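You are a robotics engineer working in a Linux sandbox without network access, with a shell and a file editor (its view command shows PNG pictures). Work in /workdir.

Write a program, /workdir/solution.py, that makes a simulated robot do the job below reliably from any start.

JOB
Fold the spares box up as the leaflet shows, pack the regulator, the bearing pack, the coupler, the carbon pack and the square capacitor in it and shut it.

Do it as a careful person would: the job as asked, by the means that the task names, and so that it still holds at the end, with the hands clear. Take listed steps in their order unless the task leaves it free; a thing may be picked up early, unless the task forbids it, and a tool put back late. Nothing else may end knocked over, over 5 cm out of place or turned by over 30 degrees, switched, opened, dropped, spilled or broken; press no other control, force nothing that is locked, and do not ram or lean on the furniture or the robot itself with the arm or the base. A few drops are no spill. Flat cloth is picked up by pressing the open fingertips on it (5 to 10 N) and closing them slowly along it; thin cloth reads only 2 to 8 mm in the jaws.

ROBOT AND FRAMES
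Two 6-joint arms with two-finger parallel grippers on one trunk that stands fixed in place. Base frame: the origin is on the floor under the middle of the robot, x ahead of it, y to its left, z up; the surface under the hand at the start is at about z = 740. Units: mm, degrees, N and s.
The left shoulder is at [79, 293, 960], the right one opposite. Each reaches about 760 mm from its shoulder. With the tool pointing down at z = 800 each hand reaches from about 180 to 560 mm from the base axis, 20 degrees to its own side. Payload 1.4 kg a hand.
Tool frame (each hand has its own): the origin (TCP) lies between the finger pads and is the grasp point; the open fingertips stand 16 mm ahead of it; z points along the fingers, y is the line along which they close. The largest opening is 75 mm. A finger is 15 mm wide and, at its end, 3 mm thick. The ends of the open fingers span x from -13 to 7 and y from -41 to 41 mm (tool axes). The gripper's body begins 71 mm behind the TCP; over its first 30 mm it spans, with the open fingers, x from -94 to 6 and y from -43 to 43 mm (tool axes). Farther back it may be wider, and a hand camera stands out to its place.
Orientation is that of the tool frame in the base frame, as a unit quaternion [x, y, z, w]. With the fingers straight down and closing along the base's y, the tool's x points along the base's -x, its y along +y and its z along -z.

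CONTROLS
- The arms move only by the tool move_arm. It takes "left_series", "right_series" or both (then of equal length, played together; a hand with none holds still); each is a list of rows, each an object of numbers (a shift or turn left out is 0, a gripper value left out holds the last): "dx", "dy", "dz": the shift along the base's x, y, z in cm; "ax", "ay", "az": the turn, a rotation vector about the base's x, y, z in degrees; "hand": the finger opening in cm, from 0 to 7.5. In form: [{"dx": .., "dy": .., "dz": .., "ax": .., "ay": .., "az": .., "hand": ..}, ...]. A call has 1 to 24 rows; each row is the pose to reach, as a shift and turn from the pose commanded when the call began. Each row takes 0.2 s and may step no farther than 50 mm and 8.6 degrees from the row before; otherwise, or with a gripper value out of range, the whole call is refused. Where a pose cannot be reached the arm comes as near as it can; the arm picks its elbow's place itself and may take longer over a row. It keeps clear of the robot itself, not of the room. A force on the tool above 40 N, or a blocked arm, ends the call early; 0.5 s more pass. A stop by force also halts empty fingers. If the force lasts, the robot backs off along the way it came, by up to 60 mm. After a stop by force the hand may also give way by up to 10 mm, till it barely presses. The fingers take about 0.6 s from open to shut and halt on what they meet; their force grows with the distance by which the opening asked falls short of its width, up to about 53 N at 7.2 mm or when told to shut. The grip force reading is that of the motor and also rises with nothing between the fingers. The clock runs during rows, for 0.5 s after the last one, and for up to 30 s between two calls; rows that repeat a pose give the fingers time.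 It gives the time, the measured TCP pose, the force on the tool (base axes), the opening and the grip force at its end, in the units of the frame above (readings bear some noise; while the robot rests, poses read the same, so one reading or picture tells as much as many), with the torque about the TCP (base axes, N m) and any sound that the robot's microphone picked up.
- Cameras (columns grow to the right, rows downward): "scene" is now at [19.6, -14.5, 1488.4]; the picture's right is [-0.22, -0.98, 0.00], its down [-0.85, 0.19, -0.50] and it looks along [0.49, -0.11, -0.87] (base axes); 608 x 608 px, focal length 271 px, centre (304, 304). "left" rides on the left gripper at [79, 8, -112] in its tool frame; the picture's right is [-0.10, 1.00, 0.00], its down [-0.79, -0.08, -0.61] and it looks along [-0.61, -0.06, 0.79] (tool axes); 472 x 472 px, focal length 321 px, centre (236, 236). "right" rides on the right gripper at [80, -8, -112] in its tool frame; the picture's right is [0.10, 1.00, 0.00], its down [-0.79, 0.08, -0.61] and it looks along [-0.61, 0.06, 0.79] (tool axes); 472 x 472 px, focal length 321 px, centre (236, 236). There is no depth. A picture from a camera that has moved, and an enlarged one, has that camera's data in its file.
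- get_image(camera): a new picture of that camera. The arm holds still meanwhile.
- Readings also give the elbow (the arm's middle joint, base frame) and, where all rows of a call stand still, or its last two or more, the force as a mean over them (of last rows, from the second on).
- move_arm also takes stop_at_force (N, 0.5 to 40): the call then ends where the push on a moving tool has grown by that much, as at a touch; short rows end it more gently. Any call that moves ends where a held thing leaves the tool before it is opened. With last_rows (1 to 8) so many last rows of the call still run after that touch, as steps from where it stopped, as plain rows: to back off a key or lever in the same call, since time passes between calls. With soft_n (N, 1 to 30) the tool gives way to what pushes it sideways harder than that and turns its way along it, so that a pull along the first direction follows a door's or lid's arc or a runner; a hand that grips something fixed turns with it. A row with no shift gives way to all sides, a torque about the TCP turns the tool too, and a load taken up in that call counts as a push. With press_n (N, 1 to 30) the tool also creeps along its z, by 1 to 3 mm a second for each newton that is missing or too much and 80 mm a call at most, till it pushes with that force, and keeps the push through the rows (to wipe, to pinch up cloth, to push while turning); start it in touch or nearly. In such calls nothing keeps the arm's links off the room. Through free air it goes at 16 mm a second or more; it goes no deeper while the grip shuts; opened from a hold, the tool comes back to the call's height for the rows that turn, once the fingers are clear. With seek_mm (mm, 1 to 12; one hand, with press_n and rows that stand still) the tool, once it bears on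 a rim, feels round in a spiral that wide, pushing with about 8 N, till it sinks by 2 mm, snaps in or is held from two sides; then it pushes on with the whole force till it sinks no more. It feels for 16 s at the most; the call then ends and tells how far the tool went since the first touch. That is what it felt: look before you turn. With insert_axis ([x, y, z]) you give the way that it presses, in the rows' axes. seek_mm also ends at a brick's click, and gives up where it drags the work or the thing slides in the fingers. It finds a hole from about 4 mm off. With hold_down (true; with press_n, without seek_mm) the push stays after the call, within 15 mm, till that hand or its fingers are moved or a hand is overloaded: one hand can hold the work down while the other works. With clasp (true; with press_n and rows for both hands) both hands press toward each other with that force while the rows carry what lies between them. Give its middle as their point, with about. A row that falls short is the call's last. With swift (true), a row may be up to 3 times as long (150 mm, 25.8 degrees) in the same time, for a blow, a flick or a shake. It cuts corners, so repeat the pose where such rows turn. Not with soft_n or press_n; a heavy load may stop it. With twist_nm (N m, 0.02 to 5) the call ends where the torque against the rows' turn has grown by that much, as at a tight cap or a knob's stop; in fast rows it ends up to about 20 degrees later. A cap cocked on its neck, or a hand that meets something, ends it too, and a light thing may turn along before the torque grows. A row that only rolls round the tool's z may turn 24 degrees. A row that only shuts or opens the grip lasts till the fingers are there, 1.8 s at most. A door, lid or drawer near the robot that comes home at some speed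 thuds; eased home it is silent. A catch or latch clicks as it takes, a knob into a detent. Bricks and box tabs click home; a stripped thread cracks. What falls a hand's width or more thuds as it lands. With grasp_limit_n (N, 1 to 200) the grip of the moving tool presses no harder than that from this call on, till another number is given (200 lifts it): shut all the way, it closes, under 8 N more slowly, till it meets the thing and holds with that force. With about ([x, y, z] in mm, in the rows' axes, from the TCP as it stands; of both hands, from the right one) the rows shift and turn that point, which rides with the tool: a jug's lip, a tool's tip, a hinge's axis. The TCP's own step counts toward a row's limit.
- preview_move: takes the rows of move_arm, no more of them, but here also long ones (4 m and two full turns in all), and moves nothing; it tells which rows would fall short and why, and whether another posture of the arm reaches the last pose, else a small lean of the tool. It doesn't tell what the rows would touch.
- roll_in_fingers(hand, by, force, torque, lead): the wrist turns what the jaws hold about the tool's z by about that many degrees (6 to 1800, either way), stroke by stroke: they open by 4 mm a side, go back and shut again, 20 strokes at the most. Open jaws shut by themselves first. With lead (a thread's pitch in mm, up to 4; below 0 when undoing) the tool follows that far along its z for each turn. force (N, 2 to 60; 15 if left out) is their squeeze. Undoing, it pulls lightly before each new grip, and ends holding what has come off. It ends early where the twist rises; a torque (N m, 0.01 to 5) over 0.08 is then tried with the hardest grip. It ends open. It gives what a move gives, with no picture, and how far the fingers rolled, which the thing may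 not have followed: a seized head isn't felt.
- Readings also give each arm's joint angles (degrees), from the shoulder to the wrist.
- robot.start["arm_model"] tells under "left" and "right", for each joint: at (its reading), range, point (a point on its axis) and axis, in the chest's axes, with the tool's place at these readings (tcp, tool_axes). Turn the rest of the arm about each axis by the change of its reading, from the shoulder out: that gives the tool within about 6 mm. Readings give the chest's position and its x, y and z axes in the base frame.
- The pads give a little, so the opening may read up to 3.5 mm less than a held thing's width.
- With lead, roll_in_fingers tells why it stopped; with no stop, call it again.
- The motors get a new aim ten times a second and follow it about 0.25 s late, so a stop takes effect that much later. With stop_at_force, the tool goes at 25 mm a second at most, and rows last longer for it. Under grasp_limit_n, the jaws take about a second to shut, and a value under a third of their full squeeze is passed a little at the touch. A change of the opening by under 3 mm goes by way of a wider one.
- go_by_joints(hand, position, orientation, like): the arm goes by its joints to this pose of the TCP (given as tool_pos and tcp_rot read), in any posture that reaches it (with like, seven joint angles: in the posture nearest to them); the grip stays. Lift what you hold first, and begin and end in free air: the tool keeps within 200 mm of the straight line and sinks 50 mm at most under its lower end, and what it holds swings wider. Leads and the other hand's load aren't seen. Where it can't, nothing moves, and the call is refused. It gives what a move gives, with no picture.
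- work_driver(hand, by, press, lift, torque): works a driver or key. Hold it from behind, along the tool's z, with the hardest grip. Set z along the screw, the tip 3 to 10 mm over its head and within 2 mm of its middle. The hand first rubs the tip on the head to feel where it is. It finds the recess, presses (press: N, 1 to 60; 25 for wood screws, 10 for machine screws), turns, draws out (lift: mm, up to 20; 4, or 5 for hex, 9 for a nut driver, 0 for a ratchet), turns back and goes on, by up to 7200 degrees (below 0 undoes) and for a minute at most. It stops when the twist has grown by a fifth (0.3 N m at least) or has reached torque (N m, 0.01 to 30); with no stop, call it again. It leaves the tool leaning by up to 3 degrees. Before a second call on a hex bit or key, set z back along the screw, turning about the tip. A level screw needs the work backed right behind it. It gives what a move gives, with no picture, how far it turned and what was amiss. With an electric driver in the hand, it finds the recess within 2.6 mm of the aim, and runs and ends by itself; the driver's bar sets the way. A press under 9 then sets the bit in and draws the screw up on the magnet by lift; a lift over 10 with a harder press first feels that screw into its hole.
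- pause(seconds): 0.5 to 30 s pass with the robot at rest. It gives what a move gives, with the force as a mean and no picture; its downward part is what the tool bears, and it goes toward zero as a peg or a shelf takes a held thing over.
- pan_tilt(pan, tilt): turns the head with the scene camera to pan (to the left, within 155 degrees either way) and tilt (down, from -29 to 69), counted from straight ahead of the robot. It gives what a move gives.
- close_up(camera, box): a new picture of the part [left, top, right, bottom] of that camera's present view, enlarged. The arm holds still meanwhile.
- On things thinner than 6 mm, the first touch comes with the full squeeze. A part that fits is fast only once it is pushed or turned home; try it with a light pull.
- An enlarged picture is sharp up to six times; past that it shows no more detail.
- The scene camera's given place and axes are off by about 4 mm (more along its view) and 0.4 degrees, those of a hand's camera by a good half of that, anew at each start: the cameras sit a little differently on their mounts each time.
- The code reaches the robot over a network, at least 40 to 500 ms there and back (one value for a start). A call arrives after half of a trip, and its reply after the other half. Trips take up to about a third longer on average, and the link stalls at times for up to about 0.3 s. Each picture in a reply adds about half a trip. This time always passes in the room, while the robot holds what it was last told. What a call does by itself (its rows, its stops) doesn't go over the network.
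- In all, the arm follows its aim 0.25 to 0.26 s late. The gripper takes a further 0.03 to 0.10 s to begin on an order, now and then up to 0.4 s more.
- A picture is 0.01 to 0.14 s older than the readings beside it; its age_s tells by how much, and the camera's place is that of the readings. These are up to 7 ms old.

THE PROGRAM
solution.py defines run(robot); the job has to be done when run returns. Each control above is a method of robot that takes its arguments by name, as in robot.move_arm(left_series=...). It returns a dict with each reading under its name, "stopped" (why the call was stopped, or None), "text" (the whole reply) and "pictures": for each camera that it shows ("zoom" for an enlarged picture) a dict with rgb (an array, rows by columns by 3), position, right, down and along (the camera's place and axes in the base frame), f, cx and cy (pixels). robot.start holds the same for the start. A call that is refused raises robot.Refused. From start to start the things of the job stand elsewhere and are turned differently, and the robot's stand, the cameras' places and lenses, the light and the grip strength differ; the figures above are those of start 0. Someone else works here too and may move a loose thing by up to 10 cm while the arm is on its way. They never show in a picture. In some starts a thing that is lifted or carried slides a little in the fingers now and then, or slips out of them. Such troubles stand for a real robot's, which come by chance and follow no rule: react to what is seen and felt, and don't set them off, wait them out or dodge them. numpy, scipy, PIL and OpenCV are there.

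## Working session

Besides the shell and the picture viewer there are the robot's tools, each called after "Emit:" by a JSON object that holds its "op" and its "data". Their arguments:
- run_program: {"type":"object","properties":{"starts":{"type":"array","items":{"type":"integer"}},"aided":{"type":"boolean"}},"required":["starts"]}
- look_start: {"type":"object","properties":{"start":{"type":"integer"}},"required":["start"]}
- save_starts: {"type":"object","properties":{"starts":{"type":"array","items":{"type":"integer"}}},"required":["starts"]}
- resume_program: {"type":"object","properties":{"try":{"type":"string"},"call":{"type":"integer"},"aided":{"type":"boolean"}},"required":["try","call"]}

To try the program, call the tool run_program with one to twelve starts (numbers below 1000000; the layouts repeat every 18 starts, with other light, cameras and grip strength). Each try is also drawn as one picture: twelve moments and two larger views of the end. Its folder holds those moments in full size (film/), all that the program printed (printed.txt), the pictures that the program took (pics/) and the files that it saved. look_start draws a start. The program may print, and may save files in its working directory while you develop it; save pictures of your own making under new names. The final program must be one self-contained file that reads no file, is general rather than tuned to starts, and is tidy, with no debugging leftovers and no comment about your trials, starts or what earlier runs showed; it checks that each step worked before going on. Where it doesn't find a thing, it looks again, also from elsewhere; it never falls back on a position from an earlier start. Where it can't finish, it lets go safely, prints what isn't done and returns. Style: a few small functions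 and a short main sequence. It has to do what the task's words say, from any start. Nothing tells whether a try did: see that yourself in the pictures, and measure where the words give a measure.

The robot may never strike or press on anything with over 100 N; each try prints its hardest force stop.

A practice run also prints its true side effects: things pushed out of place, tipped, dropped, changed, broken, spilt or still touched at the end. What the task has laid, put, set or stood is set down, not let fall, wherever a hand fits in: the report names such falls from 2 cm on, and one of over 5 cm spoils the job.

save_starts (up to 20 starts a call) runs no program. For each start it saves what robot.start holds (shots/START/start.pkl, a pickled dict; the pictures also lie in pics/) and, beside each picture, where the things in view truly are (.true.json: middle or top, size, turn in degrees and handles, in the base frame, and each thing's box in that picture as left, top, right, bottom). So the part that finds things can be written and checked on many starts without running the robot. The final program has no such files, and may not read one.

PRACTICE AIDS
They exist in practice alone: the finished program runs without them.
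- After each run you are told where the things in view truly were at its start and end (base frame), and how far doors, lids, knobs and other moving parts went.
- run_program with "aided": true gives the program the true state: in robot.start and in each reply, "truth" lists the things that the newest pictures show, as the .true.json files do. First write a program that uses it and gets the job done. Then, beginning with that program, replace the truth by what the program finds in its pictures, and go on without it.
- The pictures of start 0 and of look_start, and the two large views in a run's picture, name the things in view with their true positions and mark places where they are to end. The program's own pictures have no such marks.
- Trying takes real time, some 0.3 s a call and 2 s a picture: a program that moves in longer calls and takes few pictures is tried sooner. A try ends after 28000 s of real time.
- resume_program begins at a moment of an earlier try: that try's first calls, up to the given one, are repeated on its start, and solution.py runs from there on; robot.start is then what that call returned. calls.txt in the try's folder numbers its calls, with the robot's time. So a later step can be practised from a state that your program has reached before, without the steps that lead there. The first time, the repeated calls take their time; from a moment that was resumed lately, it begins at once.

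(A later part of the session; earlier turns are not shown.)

```bash
cd /workdir; ls; wc -l src/*.py
```

```text
b.sh
pics
runs
shots
solution.py
src
start0
tools
view
   96 src/box.py
   73 src/dev.py
   11 src/e.py
  204 src/fold.py
   83 src/k.py
   91 src/lid.py
   86 src/main.py
  151 src/pack.py
  141 src/plan.py
   86 src/push.py
  164 src/rig.py
  144 src/see.py
  201 src/survey.py
  194 src/swing.py
 1725 total
```

```bash
cd /workdir; cat src/k.py src/box.py src/rig.py
```

```text
import re
from collections import namedtuple
from contextlib import contextmanager, suppress
from functools import partial
from itertools import product

import cv2
import numpy as np
from scipy.spatial.distance import cdist
from scipy.spatial.transform import Rotation

HANDS = ("left", "right")
X, Y, Z = np.eye(3)
CROSS = np.cross(np.eye(3)[:, None], np.eye(3))
TABLE = 740.0
PLATE = (-70, -410, 880), (156, 410, 893)
BASE = {"left": np.array([60.0, 300, 960]), "right": np.array([60.0, -300, 960])}
SENSE = {"left": np.array([-1, 1, 1, 1, -1, -1]), "right": np.ones(6)}
ZERO = np.array([0, 0, 90, 0, 90, 0])
Q_LOW, Q_HIGH = np.array([-148, -88, -88, -88, -88, -118]), np.array([148, 118, 85, 88, 88, 118])
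LINKS = np.array([[20, 0, 0], [0, 0, 264], [245, 0, 60], [74, 0, 0], [0, 0, 0], [182.3, 0, -44]])
AXES = np.array([Z, Y, Y, Y, -Z, X])
FLANGE = np.array([[0, 0, 1], [0, 1, 0], [-1, 0, 0.0]])


def unit(v):
    return v / np.linalg.norm(v, axis=-1, keepdims=True)


def rot(axis, degrees):
    """Rotation matrices about one axis, for one angle or an array of them."""
    k, t = axis @ CROSS, np.radians(degrees)[..., None, None]
    return np.eye(3) + np.sin(t) * k + (1 - np.cos(t)) * (k @ k)


def polar(radius, degrees):
    return radius * rot(Z, degrees)[..., :2, 0]


def heading(v):
    return np.degrees(np.arctan2(v[..., 1], v[..., 0]))


def best(found):
    return max(found, key=lambda one: one.score)


def rotvec(R):
    return Rotation.from_matrix(R).as_rotvec(degrees=True)


def turn(v):
    return Rotation.from_rotvec(v, degrees=True).as_matrix()


def forward(side, q):
    """Fingertip position, tool axes, joint points and joint axes for joint angles (..., 6)."""
    p, R = np.broadcast_to(BASE[side], q.shape[:-1] + (3,)), np.eye(3)
    points, axes = [], []
    for i in range(6):
        R = R @ rot(AXES[i], q[..., i])
        points.append(p)
        axes.append(R @ AXES[i])
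        p = p + R @ LINKS[i]
    return p, R @ FLANGE, np.stack(points, -2), np.stack(axes, -2)


def inverse(side, p, R):
    """Joint angles for fingertip poses, and how many degrees they stay inside the limits."""
    R = R @ FLANGE.T
    w = p - R @ LINKS[5] - BASE[side]
    pan = np.degrees(np.arctan2(w[..., 1], w[..., 0]))
    M = rot(Z, -pan) @ R
    pitch = np.arctan2(-M[..., 2, 0], M[..., 0, 0])
    a = np.hypot(w[..., 0], w[..., 1]) - LINKS[0, 0] - LINKS[3, 0] * np.cos(pitch)
    b = w[..., 2] + LINKS[3, 0] * np.sin(pitch)
    upper, fore, span = LINKS[1, 2], np.linalg.norm(LINKS[2]), np.hypot(a, b)
    bend = np.arccos(np.clip((span**2 - upper**2 - fore**2) / (2 * upper * fore), -1, 1))
    shoulder = np.arctan2(a, b) - np.arctan2(fore * np.sin(bend), upper + fore * np.cos(bend))
    elbow = bend - np.arctan2(LINKS[2, 0], LINKS[2, 2])
    q = np.degrees(np.stack([np.radians(pan), shoulder, elbow, pitch - shoulder - elbow,
                             -np.arcsin(np.clip(M[..., 1, 0], -1, 1)), np.arctan2(-M[..., 1, 2], M[..., 1, 1])], -1))
    return q, np.minimum(np.minimum(q - Q_LOW, Q_HIGH - q).min(-1), (upper + fore - span - 5) / 2)


def span(x0, x1, y0, y1):
    return [(x0, y0), (x1, y0), (x1, y1), (x0, y1)]


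def both_halves(half):
    return half + [(-x, y) for x, y in half[::-1]]


# The flat blank, x to its right side and y to the lid: panel, parent, way out of the parent, crease, outline.
CARD = 3.0
PANELS = {
    "floor": (None, Y, 0, span(-91.5, 91.5, -81.5, 81.5)),
    "front wall": ("floor", -Y, 81.5, span(-92.5, 92.5, -129.6, -81.5)),
    "wall top": ("front wall", -Y, 129.6, span(-89.3, 89.3, -136.2, -129.6)),
    "inner wall": ("wall top", -Y, 136.2,
                   both_halves([(32, -183), (35, -186), (66, -186), (69, -183), (86, -183), (89, -136.2)])),
    "back wall": ("floor", Y, 81.5, span(-92.5, 92.5, 81.5, 129.6)),
    "lid": ("back wall", Y, 129.6, span(-86.5, 86.5, 129.6, 282.6)),
    "lid flap": ("lid", Y, 282.6, both_halves([(83, 282.6), (71, 324)])),
}
for _hand, _x in (("right", 1), ("left", -1)):
    for _name, _parent, _out, _crease, _outline in (
            ("side", "floor", X * _x, 91.5, span(91.5, 139.8, -78.2, 78.2)),
            ("front ear", _hand + " side", -Y, 78.2,
             [(95.3, -138.7), (128.5, -138.7), (138, -118), (138, -78.2), (95, -78.2)]),
            ("back ear", _hand + " side", Y, 78.2, [(95, 78.2), (138, 78.2), (138, 114), (128, 134), (95, 134)]),
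            ("lid wing", "lid", X * _x, 86.5, [(86.5, 136), (95, 138), (102.5, 143), (110, 150.5), (119, 163.5),
                                               (127.4, 180), (127.4, 261.5), (86.5, 278)])):
        PANELS[f"{_hand} {_name}"] = (_parent, _out, _crease, [(x * _x, y) for x, y in _outline[::_x]])
NAMES = list(PANELS)
SIDES, EARS, WINGS = ([name for name in NAMES if kind in name] for kind in ("side", "ear", "wing"))
SLOTS = [span(32, 68.5, -78.2, -73), span(-68.5, -32, -78.2, -73)]

# The estimated state: box place and turn, crease angles, each arm's joint errors, the scene camera's error.
PLACE = [0, 1, 2]
ANGLE = {name: 2 + i for i, name in enumerate(NAMES) if i}
ERROR = {name: list(range(17 + 6 * i, 23 + 6 * i)) for i, name in enumerate(HANDS + ("scene",))}


def panel_frames(state):
    """For each panel the turn and shift that take its flat coordinates into the room."""
    frames = {"floor": (rot(Z, state[2]), np.array([state[0], state[1], TABLE + CARD / 2]))}
    for name in NAMES[1:]:
        parent, out, crease, _ = PANELS[name]
        R, t = frames[parent]
        fold = rot(CROSS[2] @ out, state[ANGLE[name]])
        frames[name] = R @ fold, t + R @ (out - fold @ out) * crease
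    return frames


def outline_points(outline, step):
    """Points along a polygon and their outward normals."""
    corners = np.c_[np.array(outline, float), np.zeros(len(outline))]
    for a, b in zip(corners, np.roll(corners, -1, 0)):
        n = int(np.linalg.norm(b - a) / step)
        for k in range(n):
            yield a + (b - a) * (k + 0.5) / n, unit(np.cross(b - a, Z))


def draw_blank():
    """A map of the flat blank at 2 cells a mm that holds each panel's number, and -1 beside the card."""
    cells = np.full((1400, 1400), -1, np.int32)
    for i, outline in [(i, PANELS[name][3]) for i, name in enumerate(NAMES)] + [(-1, slot) for slot in SLOTS]:
        cv2.fillPoly(cells, [np.round(np.array(outline) * 2 + 700).astype(np.int32)], i)
    return cells


BLANK = draw_blank()


def panel_at(flat):
    cell = np.clip(np.round(flat[..., :2] * 2 + 700), 0, 1399).astype(int)
    return BLANK[cell[..., 1], cell[..., 0]]


RIM = [(i, p, n) for i, name in enumerate(NAMES) for p, n in outline_points(PANELS[name][3], 4.5)]
RIM += [(0, p, -n) for slot in SLOTS for p, n in outline_points(slot, 4.5)]
RIM_PANEL, RIM_POINT, RIM_NORMAL = map(np.array, zip(*RIM))
RIM_CUT = panel_at(RIM_POINT + 1.2 * RIM_NORMAL) < 0


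def on_panels(state, panel, flat):
    R, t = map(np.array, zip(*panel_frames(state).values()))
    return np.einsum("nij,nj->ni", R[panel], flat) + t[panel]


def card_hits(state, eye, points):
    """For each panel, the share of the way from the eye to each point at which the sight line meets it."""
    hits = []
    for i, (R, t) in enumerate(panel_frames(state).values()):
        start, way = (eye - t) @ R, (points - eye) @ R
        share = -start[2] / (way[:, 2] + 1e-9)
        hits.append(np.where((share > 0) & (panel_at(start + way * share[:, None]) == i), share, np.inf))
    return np.array(hits)


Step = namedtuple("Step", "tip axes width force", defaults=(np.zeros(3),))
STIFFNESS = np.radians([80, 80, 80, 10, 10, 10]) * 1000
FRICTION = np.array([[-0.42, -1.15, -1.4, -1.05, -1.05, -0.9], [0.42, 1.15, 0.78, 1.35, 1.05, 0.9]])


class Trouble(Exception):
    """A step did not work."""


def other(side):
    return HANDS[side == "left"]


def joint_load(side, q, force):
    """How far the soft joints must be aimed past their place to push with this force at the fingertips."""
    tip, _, points, axes = forward(side, q)
    levers = np.cross(axes, tip[..., None, :] - points)
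    load = (levers * force[..., None, :]).sum(-1) / STIFFNESS
    lead = np.linalg.norm((np.radians(load)[..., None] * levers).sum(-2), axis=-1, keepdims=True)
    return load * np.minimum(1, 105 / (lead + 1e-9))


def friction_scale(q):
    reach = np.hypot(*(forward("left", q)[2][4] - BASE["left"])[:2])
    return np.array([1, np.interp(reach, [330, 500], [1, 1.6]), 1, 1, 1, 1])


class Arm:
    """What one arm reads and what it was last told."""

    def __init__(self, side, reply):
        self.side, self.friction, self.way = side, FRICTION.copy(), np.zeros(6)
        self.read(reply)
        self.width = self.jaws = self.opening
        self.relax()

    def read(self, reply):
        self.axes = Rotation.from_quat(reply[self.side + "_tcp_rot"]).as_matrix()
        self.tcp = np.array(reply[self.side + "_tool_pos"])
        self.q = self.expected = inverse(self.side, self.tcp + 16 * self.axes[:, 2], self.axes)[0]
        self.opening, self.grip = reply[self.side + "_width"], reply[self.side + "_gripper_force"]
        self.force, self.moment = np.array(reply[self.side + "_ft_force"]), np.array(reply[self.side + "_moment"])

    def relax(self):
        self.goal, self.load, self.told, self.aim = self.q, np.zeros(6), self.q, (self.tcp, self.axes)

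    def drag(self):
        """How far the joints trail their aims, for the way that each has last turned."""
        return (self.friction.sum(0) + self.way * np.ptp(self.friction, axis=0) * friction_scale(self.expected)) / 2

    def learn_friction(self):
        self.friction += 0.25 * np.clip(self.goal - self.q, -0.6, 0.6) * [self.way == -1, self.way == 1]

    def aims(self, goal, load, width, count):
        """Joint aims and openings on the way to a goal, each set ahead by the friction and the load."""
        for share in np.arange(1, count + 1) / count:
            q = self.goal + (goal - self.goal) * share
            self.way, self.expected = np.clip(self.way + (q - self.expected) / 0.15, -1, 1), q
            told = q + self.drag() + self.load + (load - self.load) * share
            yield np.clip(told, Q_LOW + 0.5, Q_HIGH - 0.5), self.width + (width - self.width) * share
        self.goal, self.load, self.width = goal, load, width

    def bridged(self, aims):
        """The aims, with more put in where a row would be too long."""
        return [(q, width) for start, (end, width) in zip([self.told] + [q for q, _ in aims], aims)
                for q in np.linspace(start, end, rows_between(self.side, start, end, 44, 8) + 1)[1:]]

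    def rows(self, aims):
        """Rows for move_arm."""
        rows, (start, start_axes) = [], self.aim
        for self.told, width in aims:
            tip, axes = forward(self.side, self.told)[:2]
            self.aim = tip - 16 * axes[:, 2], axes
            self.jaws = np.clip(width, 0, 75) if abs(width - self.jaws) > 3.1 or width >= 75 else self.jaws
            values = *(self.aim[0] - start) / 10, *rotvec(axes @ start_axes.T), self.jaws / 10
            rows.append(dict(zip(("dx", "dy", "dz", "ax", "ay", "az", "hand"), map(float, values))))
        return rows


def rows_between(side, a, b, mm, degrees):
    tip, axes = forward(side, np.array([a, b]))[:2]
    angle = max(np.linalg.norm(rotvec(axes[1] @ axes[0].T)), np.abs(a - b).max())
    return int(max(np.linalg.norm(tip[1] - tip[0]) / mm, angle / degrees)) + 1


class Rig:
    """The robot, and what is known of it and of the box."""

    def __init__(self, robot):
        self.robot = robot
        self.arms = {side: Arm(side, robot.start) for side in HANDS}
        self.state, self.packed, self.clicks = np.zeros(35), [], 0
        self.spread = np.diag(np.r_[10, 10, 3, np.full(14, 0.1), np.tile([1, 1, 1, 1.5, 1.5, 1.5], 2),
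                                    4, 4, 6, 0.4, 0.4, 0.4] ** 2)

    def doubt(self, index, by):
        self.spread[index, index] += np.square(by)

    def joints(self, side):
        return self.arms[side].q + self.state[ERROR[side]]

    def tool(self, side):
        return Step(*forward(side, self.joints(side))[:2], self.arms[side].opening)

    def read(self, reply):
        self.clicks += str(reply.get("heard")).count("click")
        for arm in self.arms.values():
            arm.read(reply)

    def send(self, side, aims, grip):
        """Play joint aims. Where card slips from the jaws the robot goes slack: then both arms take up their aims again."""
        arm, mate = self.arms[side], self.arms[other(side)]
        while aims:
            aims, held = arm.bridged(aims), [(mate.told, mate.width)]
            reply = self.robot.move_arm(**{side + "_series": arm.rows(aims[:24])}, grasp_limit_n=grip)
            self.read(reply)
            stop = reply["stopped"] or ""
            if "left the tool" in stop:
                note(self, "LEFT TOOL")
                for each in (arm, mate):
                    each.told, each.aim = each.q, (each.tcp, each.axes)
                self.send(mate.side, held, 200)
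            elif stop or "out of reach" in reply["text"]:
                self.recover(side, bool(stop))
                raise Trouble(f"the {side} arm was stopped: {stop or reply['text'].split('as the arm can')[1][:100]}")
            aims = aims[int(re.search(r"row (\d+)|$", stop)[1] or 24):]

    def recover(self, side, slack):
        """Find out what the arms are told after a call that ended early."""
        arm = self.arms[side]
        if slack:
            self.arms[other(side)].relax()
        else:
            self.read(self.robot.go_by_joints(hand=side, position=(arm.tcp + 10 * Z).tolist(),
                                              orientation=Rotation.from_matrix(arm.axes).as_quat().tolist()))
        arm.relax()

    def move(self, side, steps, pace=30, grip=200, rest=0):
        """Take a hand through the steps at so many mm a row."""
        arm, aims = self.arms[side], []
        for step in steps:
            q = inverse(side, step.tip, step.axes)[0]
            goal, load = q - self.state[ERROR[side]], joint_load(side, q, step.force)
            count = rows_between(side, arm.goal + arm.load / 3, goal + load / 3, pace, min(7, pace / 2))
            aims += arm.aims(goal, load, step.width, count)
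        self.send(side, aims + aims[-1:] * rest, grip)

    def guide(self, side, steps, most, tries=3, near=2.5, pace=10, grip=200):
        """Take a hand through the steps against a load, pushing harder or less as it lags or leads."""
        force = steps[0].force
        for step in steps:
            for _ in range(tries):
                self.move(side, [step._replace(force=force)], pace, grip)
                tip, _, points, axes = forward(side, self.joints(side))
                levers, miss = np.cross(axes, tip - points), step.tip - tip
                force = force + np.linalg.solve(levers.T @ (levers / np.degrees(STIFFNESS)[:, None]), miss)
                force[2] = min(force[2], 2)
                force *= min(1, most / (np.linalg.norm(force) + 1e-9))
                if np.linalg.norm(miss) < near:
                    break
            tell(self, "guide", side)
        return force
```

```bash
cd /workdir; cat src/see.py src/plan.py
```

```text
class View:
    """One picture with its camera, whose place is corrected by the estimated errors."""

    def __init__(self, rig, camera, picture):
        self.camera, self.rgb, self.f = camera, np.asarray(picture["rgb"]), picture["f"]
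        self.centre = np.array([picture["cx"], picture["cy"]]) - 0.5
        self.eye = np.array(picture["position"], float)
        self.axes = np.array([picture["right"], picture["down"], picture["along"]]).T
        self.q = {side: rig.arms[side].q for side in HANDS}
        self.balls = {side: balls(side, rig.joints(side), rig.arms[side].opening) for side in HANDS}
        if camera in HANDS:
            tip, axes = forward(camera, self.q[camera])[:2]
            self.eye, self.axes, self.opening = (self.eye - tip) @ axes, axes.T @ self.axes, rig.arms[camera].opening
        self.smooth = cv2.GaussianBlur(self.rgb.astype(np.float32), (0, 0), 0.8)
        self.light = self.smooth.sum(2) + 20
        self.brown = (self.smooth[..., 0] - self.smooth[..., 2]) / self.light

    def pose(self, state):
        error = state[ERROR[self.camera]]
        if self.camera == "scene":
            return self.eye + error[:3], turn(error[3:]) @ self.axes
        tip, axes = forward(self.camera, self.q[self.camera] + error)[:2]
        return tip + axes @ self.eye, axes @ self.axes

    def project(self, state, points):
        eye, axes = self.pose(state)
        local = (points - eye) @ axes
        return self.centre + self.f * local[..., :2] / np.maximum(local[..., 2:], 1)

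    def hidden(self, state):
        """The pixels that the robot itself may cover."""
        mask = np.zeros(self.light.shape, np.uint8)
        eye, axes = self.pose(state)
        for side, (centres, radii) in self.balls.items():
            for centre, radius in zip(centres, radii):
                if side != self.camera and (centre - eye) @ axes[:, 2] > radius + 15:
                    ring = self.project(state, centre + (radius + 8) * SPHERE)
                    cv2.fillConvexPoly(mask, cv2.convexHull(ring.astype(np.int32)), 1)
        if self.camera == "scene":
            plate = np.c_[span(-70, 162, -415, 415), np.full(4, 893)]
            cv2.fillConvexPoly(mask, self.project(state, plate).astype(np.int32), 1)
        else:
            tip, R = forward(self.camera, self.q[self.camera] + state[ERROR[self.camera]])[:2]
            for solid in (FINGER + self.opening / 2 * Y, (FINGER + self.opening / 2 * Y) * (1, -1, 1), PALM):
                cv2.fillConvexPoly(mask, cv2.convexHull(self.project(state, tip + solid @ R.T).astype(np.int32)), 1)
        return mask


SPHERE = unit(np.array([p for p in np.ndindex(4, 4, 4)]) - 1.5)
FINGER = np.array([(x, y, z) for back, thick, z in ((-10, 6, 4), (-54, 18, -46), (-98, 30, -76)) for x in (10, back) for y in (-4, thick)])
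PALM = np.array(list(product((-98, 10), (-72, 72), (-68, -100))))
FINGER_BALLS = np.array([[0, 2, -7, 7], [-8, 4, -28, 14], [-22, 8, -58, 24], [-65, 8, -72, 20]])
HAND_BALLS = np.array([[-14, 24, -102, 26], [-14, -24, -102, 26], [-74, 24, -102, 26], [-74, -24, -102, 26],
                       [-44, 0, -140, 34], [80, 0, -128, 24], [40, 0, -130, 14]])


def balls(side, q, width):
    """Centres and radii of balls that cover an arm, fingers first."""
    tip, R, points, axes = forward(side, q)
    centres = [tip + R @ (x, y * s, z) + R[..., 1] * np.asarray(width)[..., None] * s / 2
               for x, y, z, _ in FINGER_BALLS for s in (1, -1)]
    centres += [tip + R @ ball[:3] for ball in HAND_BALLS]
    shoulder, elbow, wrist, hub = (points[..., i, :] for i in range(1, 5))
    centres += [hub, hub - 60 * axes[..., 4, :], wrist + 25 * axes[..., 3, :], wrist - 25 * axes[..., 3, :]]
    centres += [wrist + (elbow - wrist) * t for t in (0.2, 0.4, 0.6, 0.8, 1)]
    centres += [elbow + (shoulder - elbow) * t for t in (0.25, 0.5, 0.75, 1)]
    radii = np.r_[FINGER_BALLS[:, 3].repeat(2), HAND_BALLS[:, 3], 36, 38, 38, 38, 42, 45, 50, 60, 65, 50, 50, 50, 55]
    return np.stack(centres, -2), radii


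def sample(image, pixels, outside):
    pixels = pixels.astype(np.float32)
    return cv2.remap(image, pixels[..., 0], pixels[..., 1], cv2.INTER_LINEAR, borderValue=outside)


def visible_rim(view, state):
    """The rim points in sight, each on the face that forms the outline, with its normal in the picture."""
    eye = view.pose(state)[0]
    at = lambda shift: on_panels(state, RIM_PANEL, RIM_POINT + shift)
    middle = at(0)
    sight = unit(middle - eye)
    outward = unit(np.cross(at(np.cross(Z, RIM_NORMAL)) - middle, sight))
    outward *= np.sign(((at(RIM_NORMAL) - middle) * outward).sum(1))[:, None]
    up = ((at(Z) - middle) * outward).sum(1)[:, None]
    ahead = ((at(RIM_NORMAL) - middle) * outward).sum(1)[:, None]
    shift = CARD / 2 * np.where(RIM_CUT[:, None], np.sign(up) * Z, up * Z + ahead * RIM_NORMAL)
    point = at(shift)
    pixels = view.project(state, point)
    normal = unit(view.project(state, point + outward) - pixels + 1e-9)
    first = np.minimum(*[card_hits(state, eye, point + outward * mm).min(0) for mm in (0.7, 3.5)])
    return RIM_POINT + shift, pixels, normal, first


def match_rim(view, state, hidden, reach):
    """Pairs of a point on the card's outline and the edge found for it within so many pixels."""
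    flat, pixels, normal, behind = visible_rim(view, state)
    along = np.arange(-reach - 1, reach + 1.1, 0.5)
    line = pixels[:, None] + along[:, None] * normal[:, None]
    brown = np.where(sample(hidden, line, 1) > 0, np.nan, sample(view.brown, line, np.nan))
    drop = np.nan_to_num(brown[:, :-4] - brown[:, 4:])
    found = (drop.max(1) > 0.03) & np.isinf(behind) & ~np.isnan(brown[:, len(along) // 2])
    edge = pixels + along[drop.argmax(1) + 2, None] * normal
    return RIM_PANEL[found], flat[found], edge[found], normal[found]


def fit(rig, views):
    """Update the state so that the card's outline lies on the edges in the pictures."""
    prior, weight = rig.state.copy(), np.linalg.inv(rig.spread)
    state, masks = prior.copy(), [view.hidden(prior) for view in views]
    for reach in (30, 22, 15, 10, 7, 5, 3, 3):
        matches = [match_rim(view, state, mask, reach) for view, mask in zip(views, masks)]
        miss = lambda s: np.concatenate([((view.project(s, on_panels(s, panel, flat)) - edge) * normal).sum(1)
                                         for view, (panel, flat, edge, normal) in zip(views, matches)])
        base = miss(state)
        slope = np.array([(miss(state + 0.01 * e) - base) / 0.01 for e in np.eye(len(state))]).T
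        change = np.zeros(len(state))
        for scale in np.geomspace(reach, max(0.7, reach / 8), 6):
            trust = slope.T / (1 + ((base + slope @ change) / scale) ** 2) / max(3, reach) ** 2
            change = np.linalg.solve(trust @ slope + weight, weight @ (prior - state) - trust @ base)
        state += change
    rig.state, rig.spread = state, np.linalg.inv(trust @ slope + weight)
    return np.sum(np.abs(base + slope @ change) < 1.5)


def scene_view(rig, points):
    """An enlarged picture from the head that holds these points."""
    pixels = rig.overview.project(rig.state, points)
    size = len(rig.overview.rgb)
    side = int(np.clip(np.ptp(pixels, axis=0).max() + 24, size / 6, size))
    left, top = np.clip((pixels.min(0) + pixels.max(0) - side) / 2, 0, size - side).astype(int).tolist()
    reply = rig.robot.close_up(camera="scene", box=[left, top, left + side, top + side])
    return View(rig, "scene", reply["pictures"]["zoom"])


def hand_view(rig, side):
    rig.doubt(ERROR[side], [0.2, 0.2, 0.2, 0.35, 0.35, 0.35])
    return View(rig, side, rig.robot.get_image(camera=side)["pictures"][side])


def look(rig, *cameras):
    rim = on_panels(rig.state, RIM_PANEL, RIM_POINT)
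    return fit(rig, [scene_view(rig, rim) if camera == "scene" else hand_view(rig, camera) for camera in cameras])


def to_block(points, low, high):
    return np.linalg.norm(points - np.clip(points, low, high), axis=-1)


def off_plate(centres, radii):
    return (to_block(centres[..., 4:-4, :], *PLATE) - radii[4:-4]).min(-1) - 34


def freedom(rig, side, q, width, avoid=None, beside=None):
    """The least room, in mm, that an arm has at these joint angles: to the robot, the room and what it must avoid."""
    centres, radii = balls(side, q, width)
    room = np.minimum(off_plate(centres, radii), (rig.room.distance(centres[..., :-4, :]) - radii[:-4]).min(-1))
    room = np.minimum(room, 3 * (centres[..., 4:, 2] - TABLE - radii[4:] + 5).min(-1))
    for spots, size in filter(None, (avoid, beside, rig.room.things())):
        gaps = cdist(centres.reshape(-1, 3), spots) - size
        room = np.minimum(room, (gaps.min(1).reshape(centres.shape[:-1]) - radii).min(-1))
    return room


SPOTS = np.r_[RIM_POINT[::3], [(x, y, 0) for x in range(-60, 61, 30) for y in range(160, 270, 30)]]
SPOT_PANEL = np.r_[RIM_PANEL[::3], np.full(20, NAMES.index("lid"))]


def card_spots(state, but=()):
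    """The raised panels, as things to keep clear of."""
    spots = on_panels(state, SPOT_PANEL, SPOTS)
    keep = (spots[:, 2] > TABLE + 8) & ~np.isin(SPOT_PANEL, [NAMES.index(name) for name in but])
    return (spots[keep], -6) if keep.any() else None


def postures(side, steps):
    """Joint angles, their slack, the openings and the forces along a path, or along many paths at once."""
    tips, axes = (np.stack(np.broadcast_arrays(*(step[i] for step in steps)), -2 - i) for i in (0, 1))
    return *inverse(side, tips, axes), *(np.array([step[i] for step in steps], float) for i in (2, 3))


def ease(rig, side, steps, avoid=None, beside=None):
    """How easily an arm takes a path, from 0 (just so) to 20 (with room to spare)."""
    q, slack, widths, forces = postures(side, steps)
    score = np.array(np.minimum(2 * (slack.min(-1) - 2), 20))
    for room in (lambda q: off_plate(*balls(side, q + joint_load(side, q, forces), widths)),
                 lambda q: np.where(forces[:, 2] < -10, rig.room.inside_edge(forward(side, q)[0]) - 25, 99),
                 lambda q: freedom(rig, side, q, widths, avoid, beside)):
        hopeful = score >= min(-10, score.max())
        score[hopeful] = np.minimum(score[hopeful], room(q[hopeful]).min(-1))
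        score[~hopeful] -= 100
    return score


def swept(side, steps, margin):
    q, _, widths, _ = postures(side, steps)
    centres, radii = balls(side, q, widths)
    return centres.reshape(-1, 3), np.tile(radii, len(steps)) + margin


# A plan's path gives, for a state of the box, the hand's steps in stages.
Plan = namedtuple("Plan", "score side path")
DISLIKE = dict(along=1.5, skew=8, lean=5, sway=3, first=1.5, last=4, x=1.5, y=2, twist=5, tilt=3, short=3)


def plans(rig, state, maker, choices, touches=(), sides=HANDS, beside=None):
    """The easiest ways, best first, to take a path: by which hand and with which of the choices."""
    table = np.array(list(product(*choices.values())), float)
    cost = np.abs(table) / (np.abs(table).max(0) + 1e-9) @ [DISLIKE.get(name, 0) for name in choices]
    found = []
    for side in sides:
        steps = sum(maker(state, side, **dict(zip(choices, table.T))), [])
        scores = ease(rig, side, steps, card_spots(state, touches), beside) - (cost - cost.min())
        found += [Plan(scores[i], side, partial(maker, side=side, **dict(zip(choices, table[i])))) for i in np.argsort(-scores)[:5]]
    return sorted(found, key=lambda plan: -plan.score)


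def worst(team):
    return min(plan.score for plan in team)


def single(rig, maker, choices, touches):
    """A planner for work that takes one hand."""
    return lambda state: plans(rig, state, maker, choices, touches)[:1]


def standing(rig, side):
    return balls(side, rig.joints(side), rig.arms[side].opening)


def raised(step, by):
    return step._replace(tip=step.tip + by * Z, force=np.zeros(3))


def drawn_back(step, by):
    return step._replace(tip=step.tip - by * step.axes[..., 2], force=np.zeros(3))


def travel(rig, side, goal, grip=200):
    """Take a hand through free air to a pose, by the lowest way that is clear."""
    start, end = rig.joints(side), inverse(side, goal.tip, goal.axes)[0]
    ways, shares = [], np.r_[1:12, 11.6, 11.9, 12][:, None] / 12
    for lift, swing in product((0, 6, 12, 20, 30, 42), (0, 15, 35)):
        detour = np.array([swing * np.sign(BASE[side][1]), -lift, -lift / 4, lift / 2, 0, 0])
        q = start + (end - start) * (1 - np.cos(np.pi * shares)) / 2 + detour * np.sin(np.pi * shares)
        q = np.clip(q, Q_LOW + 2, Q_HIGH - 2)
        poses = forward(side, q)[:2]
        room = freedom(rig, side, q, np.full(len(q), goal.width), card_spots(rig.state), standing(rig, other(side)))
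        room[inverse(side, *poses)[1] < 0] = -100
        ways.append((np.sum(np.minimum(room - 25, 0) ** 2) + lift + swing, poses))
    rig.move(side, [Step(*pose, goal.width) for pose in zip(*min(ways, key=lambda way: way[0])[1])], 40, grip)
    rig.arms[side].learn_friction()


def parked(side, pan):
    return Step(*forward(side, np.array([pan, -45, 25, 55, 0, 0]))[:2], 75)


def park(rig, *sides):
    """Draw arms back to where they hide least of the table."""
    for side in sides:
        goal = parked(side, heading(-rig.room.edge[0]) + (45 if side == "left" else 0))
        if np.linalg.norm(goal.tip - rig.tool(side).tip) > 30:
            travel(rig, side, goal._replace(width=rig.arms[side].width))


def approach(rig, plan):
    """Go to the head of a planned path, look from there, and give the path for what is seen."""
    travel(rig, plan.side, plan.path(rig.state)[0][0])
    look(rig, plan.side)
    return plan.path(rig.state)


def withdraw(rig):
    """Let go with both hands, lift them clear and draw them back."""
    for side in HANDS:
        here = rig.tool(side)
        if here.tip[2] < TABLE + 130:
            loose = here._replace(width=min(75, here.width + 14))
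            ways = [[loose, raised(drawn_back(loose, back), up)] for back, up in ((0, 90), (45, 55), (80, 0), (35, 20))]
            with suppress(Trouble):
                rig.move(side, max(ways, key=lambda way: min(5, ease(rig, side, way[1:]))), 12)
    with suppress(Trouble):
        park(rig, *HANDS)
```

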